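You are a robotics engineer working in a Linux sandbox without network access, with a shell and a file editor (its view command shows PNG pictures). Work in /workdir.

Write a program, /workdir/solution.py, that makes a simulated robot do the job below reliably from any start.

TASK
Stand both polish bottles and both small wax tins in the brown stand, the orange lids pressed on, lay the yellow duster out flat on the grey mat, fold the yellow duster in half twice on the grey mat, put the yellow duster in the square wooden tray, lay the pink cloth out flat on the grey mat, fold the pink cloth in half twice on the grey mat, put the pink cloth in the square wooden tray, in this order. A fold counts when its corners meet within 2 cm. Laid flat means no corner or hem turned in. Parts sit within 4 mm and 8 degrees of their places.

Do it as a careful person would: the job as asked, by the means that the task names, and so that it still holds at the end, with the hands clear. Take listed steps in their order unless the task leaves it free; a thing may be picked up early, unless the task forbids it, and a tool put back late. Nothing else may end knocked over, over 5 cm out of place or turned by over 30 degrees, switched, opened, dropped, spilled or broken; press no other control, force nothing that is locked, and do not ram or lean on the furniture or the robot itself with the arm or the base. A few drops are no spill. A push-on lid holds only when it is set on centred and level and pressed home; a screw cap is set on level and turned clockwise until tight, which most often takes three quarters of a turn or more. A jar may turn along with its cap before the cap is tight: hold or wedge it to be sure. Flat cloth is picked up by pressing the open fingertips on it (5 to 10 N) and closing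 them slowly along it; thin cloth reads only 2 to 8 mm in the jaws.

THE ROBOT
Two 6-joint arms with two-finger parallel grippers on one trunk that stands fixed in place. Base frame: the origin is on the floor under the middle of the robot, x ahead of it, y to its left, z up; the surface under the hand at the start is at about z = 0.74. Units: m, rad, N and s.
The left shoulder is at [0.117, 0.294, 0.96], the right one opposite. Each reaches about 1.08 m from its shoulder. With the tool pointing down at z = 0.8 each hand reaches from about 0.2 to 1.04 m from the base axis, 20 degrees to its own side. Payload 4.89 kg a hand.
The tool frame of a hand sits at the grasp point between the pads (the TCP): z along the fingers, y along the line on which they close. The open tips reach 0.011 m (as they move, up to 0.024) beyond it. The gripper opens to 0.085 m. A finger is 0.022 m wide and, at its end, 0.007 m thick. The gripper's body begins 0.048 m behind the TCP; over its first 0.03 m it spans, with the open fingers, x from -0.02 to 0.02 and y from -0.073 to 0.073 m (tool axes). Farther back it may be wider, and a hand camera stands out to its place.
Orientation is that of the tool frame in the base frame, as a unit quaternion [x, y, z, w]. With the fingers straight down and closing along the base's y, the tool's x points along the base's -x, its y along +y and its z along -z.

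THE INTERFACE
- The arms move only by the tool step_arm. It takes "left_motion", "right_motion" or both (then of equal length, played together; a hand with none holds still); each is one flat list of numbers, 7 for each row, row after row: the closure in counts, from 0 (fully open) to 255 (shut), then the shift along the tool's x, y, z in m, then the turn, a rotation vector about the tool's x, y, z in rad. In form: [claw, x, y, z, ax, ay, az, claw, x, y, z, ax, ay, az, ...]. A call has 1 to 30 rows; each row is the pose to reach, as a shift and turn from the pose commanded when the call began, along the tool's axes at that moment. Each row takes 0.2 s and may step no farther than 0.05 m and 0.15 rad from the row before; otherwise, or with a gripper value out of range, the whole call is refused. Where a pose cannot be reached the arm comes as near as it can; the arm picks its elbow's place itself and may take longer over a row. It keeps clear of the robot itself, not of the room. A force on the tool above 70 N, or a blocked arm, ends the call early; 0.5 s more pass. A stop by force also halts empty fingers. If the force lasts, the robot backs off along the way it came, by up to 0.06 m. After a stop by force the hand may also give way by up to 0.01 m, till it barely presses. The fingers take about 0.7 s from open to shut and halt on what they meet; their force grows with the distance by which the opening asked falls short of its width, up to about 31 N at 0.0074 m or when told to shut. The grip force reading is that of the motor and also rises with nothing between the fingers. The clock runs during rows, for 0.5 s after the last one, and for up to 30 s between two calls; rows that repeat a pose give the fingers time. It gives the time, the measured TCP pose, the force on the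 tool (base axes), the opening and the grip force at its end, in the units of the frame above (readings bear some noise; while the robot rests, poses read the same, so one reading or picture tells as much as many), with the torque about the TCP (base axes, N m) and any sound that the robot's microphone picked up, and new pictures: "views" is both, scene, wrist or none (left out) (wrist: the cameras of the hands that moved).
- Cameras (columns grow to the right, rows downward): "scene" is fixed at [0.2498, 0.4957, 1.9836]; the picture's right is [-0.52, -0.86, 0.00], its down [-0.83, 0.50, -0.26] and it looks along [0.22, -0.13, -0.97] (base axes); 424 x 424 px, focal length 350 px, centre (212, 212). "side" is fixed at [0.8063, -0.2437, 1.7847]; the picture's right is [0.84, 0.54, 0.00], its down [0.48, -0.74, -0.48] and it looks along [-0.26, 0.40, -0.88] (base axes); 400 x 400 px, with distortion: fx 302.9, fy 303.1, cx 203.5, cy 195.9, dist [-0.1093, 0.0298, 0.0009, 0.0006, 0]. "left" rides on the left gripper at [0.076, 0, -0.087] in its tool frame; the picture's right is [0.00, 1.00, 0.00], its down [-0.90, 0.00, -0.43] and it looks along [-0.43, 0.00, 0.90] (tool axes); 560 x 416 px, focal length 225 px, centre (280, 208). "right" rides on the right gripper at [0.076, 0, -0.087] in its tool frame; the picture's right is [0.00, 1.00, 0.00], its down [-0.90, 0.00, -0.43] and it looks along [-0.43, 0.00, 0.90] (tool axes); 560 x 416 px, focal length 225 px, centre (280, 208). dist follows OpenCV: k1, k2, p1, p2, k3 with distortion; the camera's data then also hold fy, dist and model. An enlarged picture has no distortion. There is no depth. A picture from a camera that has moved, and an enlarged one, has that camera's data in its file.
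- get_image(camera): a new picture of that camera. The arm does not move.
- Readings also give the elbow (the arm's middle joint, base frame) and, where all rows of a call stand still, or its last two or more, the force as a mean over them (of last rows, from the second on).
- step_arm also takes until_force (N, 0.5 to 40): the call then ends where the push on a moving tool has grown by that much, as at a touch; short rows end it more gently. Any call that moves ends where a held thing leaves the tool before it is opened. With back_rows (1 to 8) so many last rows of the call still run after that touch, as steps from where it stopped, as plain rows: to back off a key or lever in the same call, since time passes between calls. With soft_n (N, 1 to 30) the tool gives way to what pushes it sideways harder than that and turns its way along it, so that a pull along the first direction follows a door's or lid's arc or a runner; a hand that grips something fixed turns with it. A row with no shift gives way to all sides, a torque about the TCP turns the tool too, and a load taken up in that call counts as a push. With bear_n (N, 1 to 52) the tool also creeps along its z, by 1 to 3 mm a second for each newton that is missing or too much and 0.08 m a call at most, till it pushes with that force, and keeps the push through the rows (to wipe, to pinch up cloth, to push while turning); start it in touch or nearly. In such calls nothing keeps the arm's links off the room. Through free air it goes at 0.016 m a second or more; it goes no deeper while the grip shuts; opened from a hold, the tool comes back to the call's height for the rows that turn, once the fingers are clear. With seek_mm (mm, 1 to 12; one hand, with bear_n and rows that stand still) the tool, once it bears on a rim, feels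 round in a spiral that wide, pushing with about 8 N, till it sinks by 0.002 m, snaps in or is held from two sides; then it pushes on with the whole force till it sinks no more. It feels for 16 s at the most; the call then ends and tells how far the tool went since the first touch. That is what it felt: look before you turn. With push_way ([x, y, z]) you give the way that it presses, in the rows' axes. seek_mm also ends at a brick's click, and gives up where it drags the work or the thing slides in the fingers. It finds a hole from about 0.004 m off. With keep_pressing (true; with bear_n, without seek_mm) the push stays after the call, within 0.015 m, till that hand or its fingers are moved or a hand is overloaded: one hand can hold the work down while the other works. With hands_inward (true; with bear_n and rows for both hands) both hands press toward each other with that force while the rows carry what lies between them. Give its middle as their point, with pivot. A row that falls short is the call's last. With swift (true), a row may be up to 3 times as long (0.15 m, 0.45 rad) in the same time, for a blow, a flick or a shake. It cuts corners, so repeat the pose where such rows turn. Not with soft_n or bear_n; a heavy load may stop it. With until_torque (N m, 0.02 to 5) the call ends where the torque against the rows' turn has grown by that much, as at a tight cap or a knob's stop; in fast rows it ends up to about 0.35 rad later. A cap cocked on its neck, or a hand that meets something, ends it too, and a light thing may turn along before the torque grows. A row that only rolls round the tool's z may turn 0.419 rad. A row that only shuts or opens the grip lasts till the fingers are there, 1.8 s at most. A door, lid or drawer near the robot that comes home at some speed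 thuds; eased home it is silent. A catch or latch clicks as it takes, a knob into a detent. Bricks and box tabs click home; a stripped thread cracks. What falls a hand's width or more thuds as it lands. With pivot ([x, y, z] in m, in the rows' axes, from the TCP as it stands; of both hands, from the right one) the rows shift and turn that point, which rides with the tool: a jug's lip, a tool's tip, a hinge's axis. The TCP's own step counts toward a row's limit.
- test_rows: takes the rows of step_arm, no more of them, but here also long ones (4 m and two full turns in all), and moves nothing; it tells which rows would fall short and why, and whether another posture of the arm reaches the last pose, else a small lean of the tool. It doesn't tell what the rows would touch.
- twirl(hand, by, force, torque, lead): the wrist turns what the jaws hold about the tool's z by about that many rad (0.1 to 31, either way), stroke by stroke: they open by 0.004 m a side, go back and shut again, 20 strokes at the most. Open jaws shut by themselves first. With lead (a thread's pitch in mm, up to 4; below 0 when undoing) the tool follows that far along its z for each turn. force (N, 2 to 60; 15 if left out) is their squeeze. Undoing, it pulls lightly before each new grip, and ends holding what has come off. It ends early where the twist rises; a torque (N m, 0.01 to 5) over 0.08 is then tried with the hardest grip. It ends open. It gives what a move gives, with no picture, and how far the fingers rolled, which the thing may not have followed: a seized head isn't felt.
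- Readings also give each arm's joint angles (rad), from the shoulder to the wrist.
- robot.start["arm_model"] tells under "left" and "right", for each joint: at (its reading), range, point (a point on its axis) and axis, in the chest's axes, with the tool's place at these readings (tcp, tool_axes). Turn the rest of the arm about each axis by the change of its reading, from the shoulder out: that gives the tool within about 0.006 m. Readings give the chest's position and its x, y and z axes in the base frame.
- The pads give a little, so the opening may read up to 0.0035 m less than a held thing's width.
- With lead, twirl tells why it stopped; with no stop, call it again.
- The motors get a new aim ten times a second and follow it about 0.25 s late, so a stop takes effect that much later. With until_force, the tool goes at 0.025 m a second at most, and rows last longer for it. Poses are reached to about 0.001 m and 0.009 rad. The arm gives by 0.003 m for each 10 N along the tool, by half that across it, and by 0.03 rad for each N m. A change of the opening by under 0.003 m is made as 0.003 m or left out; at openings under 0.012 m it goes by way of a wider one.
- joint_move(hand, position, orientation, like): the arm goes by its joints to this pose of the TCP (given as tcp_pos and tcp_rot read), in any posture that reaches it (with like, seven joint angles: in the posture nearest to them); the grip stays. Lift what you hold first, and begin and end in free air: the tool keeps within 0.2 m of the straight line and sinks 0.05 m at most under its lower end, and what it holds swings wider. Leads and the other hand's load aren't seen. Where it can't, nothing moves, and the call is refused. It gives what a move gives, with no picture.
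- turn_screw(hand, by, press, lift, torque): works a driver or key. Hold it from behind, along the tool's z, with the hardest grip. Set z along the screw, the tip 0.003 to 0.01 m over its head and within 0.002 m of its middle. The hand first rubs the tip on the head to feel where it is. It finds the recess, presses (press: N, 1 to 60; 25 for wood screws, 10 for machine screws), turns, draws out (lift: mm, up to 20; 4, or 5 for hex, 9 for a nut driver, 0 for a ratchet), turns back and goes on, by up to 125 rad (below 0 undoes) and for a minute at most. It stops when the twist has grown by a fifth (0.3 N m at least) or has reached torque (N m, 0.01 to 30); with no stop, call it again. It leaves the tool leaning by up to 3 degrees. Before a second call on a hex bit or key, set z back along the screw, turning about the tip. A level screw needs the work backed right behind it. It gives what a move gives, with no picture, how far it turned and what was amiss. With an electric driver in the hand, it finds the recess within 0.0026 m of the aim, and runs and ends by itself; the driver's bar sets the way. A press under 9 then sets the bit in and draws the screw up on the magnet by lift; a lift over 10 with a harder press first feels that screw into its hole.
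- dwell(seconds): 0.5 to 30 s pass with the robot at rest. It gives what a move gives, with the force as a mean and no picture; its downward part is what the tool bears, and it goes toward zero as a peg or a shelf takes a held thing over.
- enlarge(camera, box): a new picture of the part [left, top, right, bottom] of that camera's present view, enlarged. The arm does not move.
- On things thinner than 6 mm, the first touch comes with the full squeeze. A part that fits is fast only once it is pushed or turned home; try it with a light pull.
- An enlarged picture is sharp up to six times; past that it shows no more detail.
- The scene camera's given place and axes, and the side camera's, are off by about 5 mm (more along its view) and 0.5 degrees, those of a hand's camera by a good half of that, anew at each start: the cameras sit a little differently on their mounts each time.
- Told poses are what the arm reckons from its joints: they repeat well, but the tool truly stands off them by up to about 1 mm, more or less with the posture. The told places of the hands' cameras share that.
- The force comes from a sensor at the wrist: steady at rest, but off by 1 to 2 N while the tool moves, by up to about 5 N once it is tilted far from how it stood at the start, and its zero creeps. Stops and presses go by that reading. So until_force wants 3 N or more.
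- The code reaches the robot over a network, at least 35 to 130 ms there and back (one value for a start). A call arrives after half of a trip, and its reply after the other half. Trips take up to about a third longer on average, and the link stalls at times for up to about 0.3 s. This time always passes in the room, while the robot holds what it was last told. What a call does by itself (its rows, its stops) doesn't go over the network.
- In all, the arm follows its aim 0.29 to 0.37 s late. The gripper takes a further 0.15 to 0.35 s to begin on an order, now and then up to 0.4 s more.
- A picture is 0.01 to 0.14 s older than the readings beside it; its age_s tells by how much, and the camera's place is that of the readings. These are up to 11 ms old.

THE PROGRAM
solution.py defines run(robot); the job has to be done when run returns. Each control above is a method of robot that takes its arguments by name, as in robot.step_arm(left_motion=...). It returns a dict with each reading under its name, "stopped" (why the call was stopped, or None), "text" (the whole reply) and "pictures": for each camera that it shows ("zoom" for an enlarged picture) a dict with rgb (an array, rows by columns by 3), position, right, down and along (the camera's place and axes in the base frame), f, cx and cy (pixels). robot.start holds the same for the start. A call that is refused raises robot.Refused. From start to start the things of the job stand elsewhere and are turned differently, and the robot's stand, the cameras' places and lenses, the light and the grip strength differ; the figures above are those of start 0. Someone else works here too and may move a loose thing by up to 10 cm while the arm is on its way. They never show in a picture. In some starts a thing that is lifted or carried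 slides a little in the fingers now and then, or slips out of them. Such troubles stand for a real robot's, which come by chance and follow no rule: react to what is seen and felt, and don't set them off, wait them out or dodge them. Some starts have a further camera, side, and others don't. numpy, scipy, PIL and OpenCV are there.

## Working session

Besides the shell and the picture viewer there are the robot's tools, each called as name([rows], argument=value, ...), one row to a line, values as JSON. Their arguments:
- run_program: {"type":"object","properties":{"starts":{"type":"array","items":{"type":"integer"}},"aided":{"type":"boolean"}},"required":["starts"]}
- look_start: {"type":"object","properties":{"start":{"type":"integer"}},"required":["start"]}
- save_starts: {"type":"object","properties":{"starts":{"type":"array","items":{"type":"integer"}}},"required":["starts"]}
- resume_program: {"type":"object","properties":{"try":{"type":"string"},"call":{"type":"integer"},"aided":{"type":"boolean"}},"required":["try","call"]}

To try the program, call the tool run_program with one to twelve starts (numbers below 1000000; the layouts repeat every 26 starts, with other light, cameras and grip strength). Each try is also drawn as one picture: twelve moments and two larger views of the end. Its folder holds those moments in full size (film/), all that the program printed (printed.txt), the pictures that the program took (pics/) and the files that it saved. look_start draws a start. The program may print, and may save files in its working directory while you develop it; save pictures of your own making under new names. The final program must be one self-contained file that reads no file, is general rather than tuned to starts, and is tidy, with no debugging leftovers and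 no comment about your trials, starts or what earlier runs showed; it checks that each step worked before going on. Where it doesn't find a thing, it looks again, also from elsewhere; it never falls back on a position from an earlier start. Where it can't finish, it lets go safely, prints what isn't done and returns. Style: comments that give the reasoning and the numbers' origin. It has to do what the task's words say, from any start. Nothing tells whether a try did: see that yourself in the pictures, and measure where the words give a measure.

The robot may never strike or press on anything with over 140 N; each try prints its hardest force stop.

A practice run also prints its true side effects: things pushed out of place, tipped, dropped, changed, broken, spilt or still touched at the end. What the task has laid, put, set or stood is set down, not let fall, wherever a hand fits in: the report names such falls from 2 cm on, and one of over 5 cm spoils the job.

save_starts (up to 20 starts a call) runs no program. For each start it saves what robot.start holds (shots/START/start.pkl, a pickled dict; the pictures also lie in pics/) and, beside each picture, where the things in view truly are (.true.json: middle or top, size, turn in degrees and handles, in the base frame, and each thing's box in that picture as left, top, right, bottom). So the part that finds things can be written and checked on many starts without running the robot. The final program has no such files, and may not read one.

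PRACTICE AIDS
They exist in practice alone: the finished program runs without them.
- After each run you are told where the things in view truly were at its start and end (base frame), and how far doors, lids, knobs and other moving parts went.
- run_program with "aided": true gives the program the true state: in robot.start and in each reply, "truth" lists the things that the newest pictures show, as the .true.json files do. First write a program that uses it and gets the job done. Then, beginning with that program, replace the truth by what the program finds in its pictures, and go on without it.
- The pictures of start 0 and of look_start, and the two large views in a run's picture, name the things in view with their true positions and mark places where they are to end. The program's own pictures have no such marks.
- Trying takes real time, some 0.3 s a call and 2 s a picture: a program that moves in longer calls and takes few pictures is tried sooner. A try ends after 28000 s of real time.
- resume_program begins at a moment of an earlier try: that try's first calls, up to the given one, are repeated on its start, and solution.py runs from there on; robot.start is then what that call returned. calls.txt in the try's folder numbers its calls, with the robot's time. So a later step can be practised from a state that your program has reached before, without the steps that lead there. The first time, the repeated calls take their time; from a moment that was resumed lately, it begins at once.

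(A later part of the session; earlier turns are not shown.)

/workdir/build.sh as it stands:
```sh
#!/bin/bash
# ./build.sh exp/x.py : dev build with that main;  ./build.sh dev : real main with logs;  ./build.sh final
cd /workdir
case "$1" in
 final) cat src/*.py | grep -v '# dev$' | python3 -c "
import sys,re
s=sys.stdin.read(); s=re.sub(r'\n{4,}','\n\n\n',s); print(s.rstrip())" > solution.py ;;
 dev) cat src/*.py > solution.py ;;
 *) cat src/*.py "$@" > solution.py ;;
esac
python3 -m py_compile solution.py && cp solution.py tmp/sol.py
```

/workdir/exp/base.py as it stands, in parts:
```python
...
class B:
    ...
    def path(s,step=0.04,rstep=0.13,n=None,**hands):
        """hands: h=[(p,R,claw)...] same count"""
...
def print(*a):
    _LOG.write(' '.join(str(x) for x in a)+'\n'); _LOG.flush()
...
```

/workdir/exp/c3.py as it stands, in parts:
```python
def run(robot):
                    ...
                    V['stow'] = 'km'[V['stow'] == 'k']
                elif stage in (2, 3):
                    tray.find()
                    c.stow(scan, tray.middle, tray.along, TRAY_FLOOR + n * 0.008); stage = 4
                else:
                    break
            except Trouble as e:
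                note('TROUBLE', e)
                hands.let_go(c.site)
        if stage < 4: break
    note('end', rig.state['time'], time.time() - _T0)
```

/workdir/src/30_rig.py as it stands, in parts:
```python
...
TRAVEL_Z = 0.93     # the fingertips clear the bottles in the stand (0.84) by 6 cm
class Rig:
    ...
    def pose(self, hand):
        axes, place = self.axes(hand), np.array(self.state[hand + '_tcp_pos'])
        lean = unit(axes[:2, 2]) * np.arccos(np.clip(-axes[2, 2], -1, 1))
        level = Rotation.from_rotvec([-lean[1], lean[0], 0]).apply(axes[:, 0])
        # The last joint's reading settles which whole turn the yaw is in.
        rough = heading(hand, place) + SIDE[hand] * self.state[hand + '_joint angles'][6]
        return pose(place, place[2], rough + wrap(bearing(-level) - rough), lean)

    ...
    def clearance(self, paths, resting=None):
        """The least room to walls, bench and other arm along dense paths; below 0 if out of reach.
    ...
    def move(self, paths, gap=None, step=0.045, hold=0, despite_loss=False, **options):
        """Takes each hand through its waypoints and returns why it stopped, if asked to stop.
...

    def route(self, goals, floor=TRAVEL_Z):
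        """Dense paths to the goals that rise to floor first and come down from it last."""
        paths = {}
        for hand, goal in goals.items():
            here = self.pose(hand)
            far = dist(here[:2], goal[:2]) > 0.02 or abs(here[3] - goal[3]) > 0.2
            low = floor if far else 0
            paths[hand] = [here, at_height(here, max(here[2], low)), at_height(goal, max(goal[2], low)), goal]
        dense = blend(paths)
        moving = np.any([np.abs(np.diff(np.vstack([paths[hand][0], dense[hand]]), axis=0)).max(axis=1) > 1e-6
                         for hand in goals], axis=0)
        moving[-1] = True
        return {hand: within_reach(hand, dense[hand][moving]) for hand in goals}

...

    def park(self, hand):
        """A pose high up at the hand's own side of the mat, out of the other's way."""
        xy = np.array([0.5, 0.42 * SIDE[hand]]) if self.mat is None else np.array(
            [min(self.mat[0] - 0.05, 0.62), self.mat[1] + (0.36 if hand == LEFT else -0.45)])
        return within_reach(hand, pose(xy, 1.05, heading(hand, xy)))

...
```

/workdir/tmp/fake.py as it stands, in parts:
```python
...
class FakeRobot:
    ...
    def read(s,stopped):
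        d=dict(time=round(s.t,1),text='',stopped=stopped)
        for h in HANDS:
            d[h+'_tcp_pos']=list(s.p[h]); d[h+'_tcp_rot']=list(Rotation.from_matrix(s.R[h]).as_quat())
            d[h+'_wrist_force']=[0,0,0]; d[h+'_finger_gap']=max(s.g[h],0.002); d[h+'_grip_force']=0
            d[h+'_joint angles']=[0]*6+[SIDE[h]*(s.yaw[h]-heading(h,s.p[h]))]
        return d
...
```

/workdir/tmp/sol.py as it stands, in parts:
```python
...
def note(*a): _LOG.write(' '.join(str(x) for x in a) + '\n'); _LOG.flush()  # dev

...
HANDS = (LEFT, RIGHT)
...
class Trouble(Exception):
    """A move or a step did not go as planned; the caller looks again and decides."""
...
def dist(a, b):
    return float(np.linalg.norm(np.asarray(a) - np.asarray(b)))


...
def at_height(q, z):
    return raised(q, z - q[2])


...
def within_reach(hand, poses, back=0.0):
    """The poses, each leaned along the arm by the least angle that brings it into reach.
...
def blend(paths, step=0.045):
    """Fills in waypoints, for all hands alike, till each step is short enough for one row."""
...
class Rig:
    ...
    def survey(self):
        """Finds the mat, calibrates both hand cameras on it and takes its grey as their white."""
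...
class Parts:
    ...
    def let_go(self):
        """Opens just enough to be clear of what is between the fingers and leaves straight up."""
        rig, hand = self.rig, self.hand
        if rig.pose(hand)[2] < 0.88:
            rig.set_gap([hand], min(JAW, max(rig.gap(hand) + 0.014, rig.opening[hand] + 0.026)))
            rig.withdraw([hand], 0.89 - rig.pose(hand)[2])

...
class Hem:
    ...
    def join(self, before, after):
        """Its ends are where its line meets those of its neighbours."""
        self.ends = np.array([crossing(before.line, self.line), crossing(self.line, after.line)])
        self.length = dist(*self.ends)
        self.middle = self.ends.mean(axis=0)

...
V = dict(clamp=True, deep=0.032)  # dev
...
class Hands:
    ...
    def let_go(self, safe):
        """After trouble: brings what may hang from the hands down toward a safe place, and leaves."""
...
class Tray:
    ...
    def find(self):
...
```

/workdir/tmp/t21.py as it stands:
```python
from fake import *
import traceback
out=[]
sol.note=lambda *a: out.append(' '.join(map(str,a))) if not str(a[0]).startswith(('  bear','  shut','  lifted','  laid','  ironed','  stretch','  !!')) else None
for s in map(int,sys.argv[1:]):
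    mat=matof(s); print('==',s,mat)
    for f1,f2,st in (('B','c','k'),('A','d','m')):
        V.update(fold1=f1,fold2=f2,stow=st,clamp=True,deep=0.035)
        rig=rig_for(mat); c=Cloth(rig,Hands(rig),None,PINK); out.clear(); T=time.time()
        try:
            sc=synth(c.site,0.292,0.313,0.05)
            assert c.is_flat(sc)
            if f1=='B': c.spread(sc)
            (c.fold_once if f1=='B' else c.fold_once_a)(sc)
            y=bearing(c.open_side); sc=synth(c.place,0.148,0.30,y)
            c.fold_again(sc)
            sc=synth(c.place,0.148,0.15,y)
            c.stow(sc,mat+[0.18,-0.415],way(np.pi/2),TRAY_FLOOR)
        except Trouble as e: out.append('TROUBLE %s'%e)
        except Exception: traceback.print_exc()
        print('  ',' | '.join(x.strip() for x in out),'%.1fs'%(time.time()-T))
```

```bash
cd /workdir; python3 - <<'EOF'
import re
p='src/30_rig.py'; s=open(p).read()
a=s.index('    def route(self, goals'); b=s.index('    def park(self, hand)')
s=s[:a]+'''    @staticmethod
    def route(starts, goals, floor):
        """Dense paths to the goals that rise to floor first and come down from it last."""
        paths = {}
        for hand, goal in goals.items():
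            here = starts[hand]
            far = dist(here[:2], goal[:2]) > 0.02 or abs(here[3] - goal[3]) > 0.2
            low = floor if far else 0
            paths[hand] = [here, at_height(here, max(here[2], low)), at_height(goal, max(goal[2], low)), goal]
        dense = blend(paths)
        moving = np.any([np.abs(np.diff(np.vstack([paths[hand][0], dense[hand]]), axis=0)).max(axis=1) > 1e-6
                         for hand in goals], axis=0)
        moving[-1] = True
        return {hand: within_reach(hand, dense[hand][moving]) for hand in goals}

    def travel(self, goals, gap=None, floor=TRAVEL_Z, hold=0):
        """Free moves to the goals: together if there is room, else in turn, higher up or by way of the parks."""
        def orders(aims):
            singly = [{hand: aims[hand]} for hand in aims]
            return [[aims], singly, singly[::-1]][:2 * len(aims) - 1]

        best = (-0.015, None)       # the balls stand out from the true arm by more than that
        detours = [[]] + orders({hand: self.park(hand) for hand in HANDS})
        for detour, height, order in itertools.product(detours, (floor, 1.02), orders(goals)):
            here, legs, room = {hand: self.pose(hand) for hand in HANDS}, [], np.inf
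            for aims in detour + order:
                legs.append(self.route(here, aims, height))
                room = min(room, self.clearance(legs[-1], here))
                here.update({hand: path[-1] for hand, path in legs[-1].items()})
            best = max(best, (room, legs), key=lambda option: option[0])
            if room > 0.005:
                break
        if best[1] is None:
            raise Trouble('there is no clear way for the hands')
        if best[0] < 0.005 or len(best[1]) > 1: note('  travel', round(best[0], 3), len(best[1]))  # dev
        for paths in best[1]:
            self.move(paths, gap, 0.049, hold)

'''+s[b:]
open(p,'w').write(s)
EOF
./build.sh exp/c3.py; PYTHONPATH=$PYTHONPATH:tmp python3 tmp/t21.py 0 2 4 19 8 1 3 5 2>&1 | tail -90
```

```text
== 0 [0.605 0.405]
   plans 0 inf | plans 60 0.61 | PAIR 1.06 True 0.26 [1. 0.] plain | plans 64 0.22 | FOLD1 B [-1.   -0.05] | plans 32 2.09 | FOLD2 c 0.035 ['left', 'right'] [-0.05  1.  ] | plans 6 0.44 | STOW k 0.035 [ 0.71 -0.71] 0.208 | travel 0.002 2 0.9s
   plans 96 0.13 | FOLD1 A [0. 1.] | plans 8 0.21 | FOLD2 d 0.035 ['left'] [-1. -0.] | plans 14 0.1 | STOW m 0.035 [-0. -1.] 0.147 0.3s
== 2 [0.555 0.505]
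   plans 0 inf | plans 32 0.64 | PAIR 1.06 True 0.26 [1. 0.] plain | plans 36 0.79 | FOLD1 B [-1.   -0.05] | plans 16 3.2 | FOLD2 c 0.035 ['left', 'right'] [-0.05  1.  ] | travel -0.007 2 | plans 0 inf | TROUBLE the way to the tray is out of reach 0.9s
   plans 96 0.22 | FOLD1 A [1. 0.] | plans 5 0.05 | FOLD2 d 0.035 ['left'] [-0. -1.] | plans 16 0.15 | STOW m 0.035 [-0. -1.] 0.148 0.3s
== 4 [0.855 0.005]
   plans 36 0.82 | PAIR 1.06 True 0.26 [1. 0.] flip | plans 72 0.43 | FOLD1 B [-1.   -0.05] | plans 48 1.26 | FOLD2 c 0.035 ['left', 'right'] [ 0.05 -1.  ] | TROUBLE there is no clear way for the hands 0.8s
   plans 144 0.26 | FOLD1 A [-1.  0.] | plans 8 0.08 | FOLD2 d 0.035 ['right'] [ 0. -1.] | plans 14 0.39 | STOW m 0.035 [-0. -1.] 0.147 0.3s
== 19 [0.505 0.355]
   plans 36 0.48 | PAIR 1.06 True 0.26 [0. 1.] plain | travel -0.003 2 | plans 96 0.36 | FOLD1 B [-1.   -0.05] | plans 48 1.44 | FOLD2 c 0.035 ['left', 'right'] [ 0.05 -1.  ] | TROUBLE there is no clear way for the hands 0.7s
   plans 112 0.13 | FOLD1 A [0. 1.] | plans 8 0.21 | FOLD2 d 0.035 ['left'] [-1. -0.] | plans 16 0.2 | STOW m 0.035 [-1.  0.] 0.147 0.3s
== 8 [0.655 0.455]
   plans 0 inf | plans 40 0.82 | PAIR 1.06 True 0.26 [1. 0.] plain | plans 46 0.54 | FOLD1 B [-1.   -0.05] | plans 16 2.63 | FOLD2 c 0.035 ['left', 'right'] [-0.05  1.  ] | plans 0 inf | TROUBLE the way to the tray is out of reach 0.8s
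   plans 96 0.21 | FOLD1 A [1. 0.] | plans 5 0.04 | FOLD2 d 0.035 ['left'] [ 0. -1.] | plans 16 0.21 | STOW m 0.035 [ 1. -0.] 0.147 0.3s
== 1 [0.755 0.205]
   plans 24 0.32 | PAIR 1.06 True 0.26 [0. 1.] plain | plans 88 0.1 | FOLD1 B [ 0.05 -1.  ] | plans 56 1.17 | FOLD2 c 0.035 ['left', 'right'] [-1.   -0.06] | plans 8 0.25 | STOW k 0.035 [0.71 0.71] 0.206 0.6s
   plans 144 0.13 | FOLD1 A [-0. -1.] | plans 8 0.16 | FOLD2 d 0.035 ['left'] [-1. -0.] | plans 14 0.21 | STOW m 0.035 [ 1. -0.] 0.147 0.3s
== 3 [0.605 0.355]
   plans 36 0.48 | PAIR 1.06 True 0.26 [0. 1.] plain | travel -0.004 1 | plans 96 0.36 | FOLD1 B [-1.   -0.05] | plans 48 1.44 | FOLD2 c 0.035 ['left', 'right'] [ 0.05 -1.  ] | TROUBLE there is no clear way for the hands 0.7s
   plans 112 0.13 | FOLD1 A [0. 1.] | plans 8 0.21 | FOLD2 d 0.035 ['left'] [-1. -0.] | plans 16 0.2 | STOW m 0.035 [-0. -1.] 0.147 0.3s
== 5 [0.655 0.405]
   plans 0 inf | plans 60 0.69 | PAIR 1.06 True 0.26 [0. 1.] flip | plans 64 0.31 | FOLD1 B [-1.   -0.05] | plans 24 2.25 | FOLD2 c 0.035 ['left', 'right'] [-0.05  1.  ] | plans 6 0.42 | STOW k 0.035 [ 0.71 -0.71] 0.208 0.8s
   plans 96 0.17 | FOLD1 A [0. 1.] | plans 6 0.2 | FOLD2 d 0.035 ['left'] [-1. -0.] | plans 16 0.2 | STOW m 0.035 [0. 1.] 0.147 0.3s
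```

```bash
cd /workdir; python3 - <<'EOF'
p='exp/c3.py'; s=open(p).read()
s=s.replace("""                hands.let_go(c.site)
""","""                hands.let_go(c.site)
                if 'clear way' in str(e) or 'reach' in str(e):
                    if stage == 1: V['fold2'] = 'd'
                    if stage > 1: V['stow'] = 'm'
""")
open(p,'w').write(s)
EOF
cat > exp/q.py <<'EOF'


def run(robot):
    note('begin', time.time())
    rig = Rig(robot)
    rig.survey()
    tray = Tray(rig)
    tray.find()
    note('tray', tray.middle, tray.along, [t for t in rig.truth if 'tray' in t['name']])
    note('end', time.time())
EOF
./build.sh exp/q.py
```

```text
(no output)
```

run_program(starts=[2], aided=true)

```text
start 2: the program ran to its end; ended at 44 s after 30 calls; force stops 0; side effects: none; picture: runs/015_start2/film.png
truly, at the start (base frame, m): small wax tin middle [0.302, -0.018, 0.758], turned -65.0 degrees; polish bottle middle [0.431, 0.201, 0.783], turned 89.0 degrees; small wax tin middle [0.421, -0.043, 0.758], turned 47.0 degrees; polish bottle middle [0.447, 0.033, 0.783], turned 118.0 degrees; orange tin lid middle [0.355, 0.215, 0.747], turned -59.0 degrees; orange tin lid middle [0.371, 0.124, 0.747], turned 146.0 degrees; yellow duster middle [0.408, 0.911, 0.761], its own corners [[0.447, 0.8, 0.747], [0.44, 0.892, 0.741], [0.396, 1.058, 0.753], [0.431, 0.835, 0.768]], 24% lying open; grey mat top [0.555, 0.505, 0.742], turned -90.0 degrees; cloth tray top [0.736, 0.096, 0.747], turned -96.0 degrees; pink cloth middle [0.63, 0.925, 0.757], its own corners [[0.614, 1.04, 0.741], [0.61, 0.925, 0.741], [0.638, 0.772, 0.741], [0.559, 0.98, 0.746]], 32% lying open; brown polish stand middle [0.54, 0.094, 0.755], turned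 -90.0 degrees
truly, at the end (base frame, m): small wax tin middle [0.302, -0.018, 0.758], turned -65.0 degrees; polish bottle middle [0.431, 0.201, 0.783], turned 89.0 degrees; small wax tin middle [0.421, -0.043, 0.758], turned 47.0 degrees; polish bottle middle [0.447, 0.033, 0.783], turned 118.0 degrees; orange tin lid middle [0.355, 0.215, 0.747], turned -59.0 degrees; orange tin lid middle [0.371, 0.124, 0.747], turned 146.0 degrees; yellow duster middle [0.408, 0.911, 0.761], its own corners [[0.447, 0.8, 0.747], [0.44, 0.892, 0.741], [0.396, 1.058, 0.753], [0.431, 0.835, 0.768]], 24% lying open; grey mat top [0.555, 0.505, 0.742], turned -90.0 degrees; cloth tray top [0.736, 0.096, 0.747], turned -96.0 degrees; pink cloth middle [0.63, 0.925, 0.757], its own corners [[0.614, 1.04, 0.741], [0.61, 0.925, 0.741], [0.638, 0.772, 0.741], [0.559, 0.98, 0.746]], 32% lying open; square wooden tray middle [0.736, 0.096, 0.757], turned -96.0 degrees; brown polish stand middle [0.54, 0.094, 0.755], turned -90.0 degrees
```

run_program(starts=[4], aided=true)

```text
start 4: the program ran to its end; ended at 45 s after 30 calls; force stops 0; side effects: none; picture: runs/016_start4/film.png
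truly, at the start (base frame, m): small wax tin middle [0.603, -0.519, 0.758], turned -146.0 degrees; polish bottle middle [0.615, -0.437, 0.783], turned -141.0 degrees; small wax tin middle [0.684, -0.509, 0.758], turned 162.0 degrees; polish bottle middle [0.767, -0.455, 0.783], turned 123.0 degrees; orange tin lid middle [0.61, -0.313, 0.747], turned 65.0 degrees; orange tin lid middle [0.751, -0.331, 0.747], turned 87.0 degrees; yellow duster middle [0.75, 0.447, 0.761], its own corners [[0.77, 0.332, 0.741], [0.776, 0.414, 0.741], [0.716, 0.541, 0.757], [0.744, 0.373, 0.752]], 19% lying open; grey mat top [0.855, 0.005, 0.742], turned -90.0 degrees; cloth tray top [1.027, -0.394, 0.747], turned -89.0 degrees; pink cloth middle [0.995, 0.378, 0.759], its own corners [[1.006, 0.479, 0.741], [0.982, 0.394, 0.741], [0.96, 0.345, 0.783], [0.971, 0.466, 0.741]], 26% lying open; brown polish stand middle [0.84, -0.406, 0.755], turned -90.0 degrees
truly, at the end (base frame, m): small wax tin middle [0.603, -0.519, 0.758], turned -146.0 degrees; polish bottle middle [0.615, -0.437, 0.783], turned -141.0 degrees; small wax tin middle [0.684, -0.509, 0.758], turned 162.0 degrees; polish bottle middle [0.767, -0.455, 0.783], turned 123.0 degrees; orange tin lid middle [0.61, -0.313, 0.747], turned 65.0 degrees; orange tin lid middle [0.751, -0.331, 0.747], turned 87.0 degrees; yellow duster middle [0.75, 0.447, 0.761], its own corners [[0.77, 0.332, 0.741], [0.776, 0.414, 0.741], [0.716, 0.541, 0.757], [0.744, 0.373, 0.752]], 19% lying open; grey mat top [0.855, 0.005, 0.742], turned -90.0 degrees; cloth tray top [1.027, -0.394, 0.747], turned -89.0 degrees; pink cloth middle [0.995, 0.378, 0.759], its own corners [[1.006, 0.479, 0.741], [0.982, 0.394, 0.741], [0.96, 0.345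, 0.783], [0.971, 0.466, 0.741]], 26% lying open; brown polish stand middle [0.84, -0.406, 0.755], turned -90.0 degrees; square wooden tray middle [1.027, -0.394, 0.757], turned -89.0 degrees
```

```bash
cd /workdir; tail -n 20 runs/01[56]_*/log.txt
```

```text
==> runs/015_start2/log.txt <==
begin 1798184659.6061778
mat [0.552 0.506] 0.1119727408916289
mount [ 4.7014  0.8822  0.9965  2.3014  1.1392 -3.6843] 774 0.001515222340822242 0.00013337673837179875
mat [0.556 0.506] 0.11842345220745368
mount [-2.4646  2.8667  2.9339 -1.1448  1.0663  2.3971] 1103 0.0014403947889804758 0.00022137454062148842
box (0.8911060690879822, array([0.736, 0.096]), array([0.1045, 0.9945]))
tray [0.736 0.096] [0.1045 0.9945] [{'name': 'cloth tray', 'top': [0.736, 0.096, 0.747], 'size': [0.236, 0.231], 'yaw': -96.0}, {'name': 'square wooden tray', 'centre': [0.736, 0.096, 0.757], 'size': [0.25, 0.245, 0.035], 'yaw': -96.0, 'tilt': 0, 'foot_top_z': [0.74, 0.775]}]
end 1798184712.0732567

==> runs/016_start4/log.txt <==
begin 1798184747.3426943
mat [0.856 0.01 ] 0.11539168030251074
mount [ 5.7864  4.3241 -7.9862 -0.1259 -1.2943 -0.0271] 667 0.000826089924573975 0.00020634825731664919
mat [0.856 0.006] 0.1057294209798177
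mount [-0.1862  1.3184 -0.6294 -0.5461 -2.2644  2.2318] 663 0.0013094935387372997 0.00014045715873434172
box (0.7588244080543518, array([ 1.024, -0.394]), array([-0.0262,  0.9997]))
tray [ 1.024 -0.394] [-0.0262  0.9997] [{'name': 'cloth tray', 'top': [1.027, -0.394, 0.747], 'size': [0.236, 0.231], 'yaw': -89.0}, {'name': 'square wooden tray', 'centre': [1.027, -0.394, 0.757], 'size': [0.25, 0.245, 0.035], 'yaw': -89.0, 'tilt': 0, 'foot_top_z': [0.74, 0.775]}]
end 1798184801.7812686
```

```bash
cd /workdir; cat > tmp/ls.py <<'EOF'
import sys,re,glob,os
ds=[os.path.basename(d) for a in sys.argv[1:] for d in sorted(glob.glob(f'runs/{a}*' if '_' not in a else f'runs/{a}'),key=lambda d:int(d.split('start')[1].split('_')[0]))]
for d in ds:
    out=[]
    for l in open(f'runs/{d}/log.txt'):
        l=l.strip().replace('np.float64','').replace('array',''); w=l.split()
        if l.startswith('scan'):
            m=re.search(r'open (\S+) e1 (\d+) e2 (\d+)',l)
            if m: out.append(f'{w[2]}:'+(f'E2={m[3]}' if int(m[3])<90 and float(m[1])<0.35 and out and re.match('FOLD2|STOW',out[-1]) else f'E1={m[2]}/{m[3]}' if out and re.match('FOLD|STOW',out[-1]) else m[1].lstrip('0')))
            else: out.append(f'{w[2]}:a{float(w[6])/0.0914:.2f}')
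        elif l.startswith('CLOTH'): out.append('\n   '+w[1]+' '+''.join(re.findall(r": '?([\w.]+)",l)).replace('True','T').replace('False','F'))
        elif l.startswith('PAIR'): out.append('P'+('W' if 'True' in l else '')+('f' if 'flip' in l else ''))
        elif l.startswith('ONE'): out.append('O')
        elif l.startswith(('FOLD','STOW')): out.append(w[0]+w[1][:1])
        elif l.startswith(('DRAG','SMOOTH','FLAT','UNFOLD','PARTSFAILED','DONE','NUDGE','RIGHTEN','UNDONE')): out.append(w[0])
        elif l.startswith(('TROUBLE','FAILED')): out.append('!'+l[8:48].replace('stopped in row','row').replace('the held thing left the tool','LEFT').replace('a pinch caught nothing','miss').replace(' ','_'))
        elif l.startswith('end'): out.append('end %.0f/%.0f'%(float(w[1]),float(w[2])))
        elif l.startswith('parts done'): out.append('parts %.0f/%.0f'%(float(w[2]),float(w[3])))
    print(d,' '.join(x for x in out if x))
EOF
./build.sh exp/c3.py
```

```text
(no output)
```

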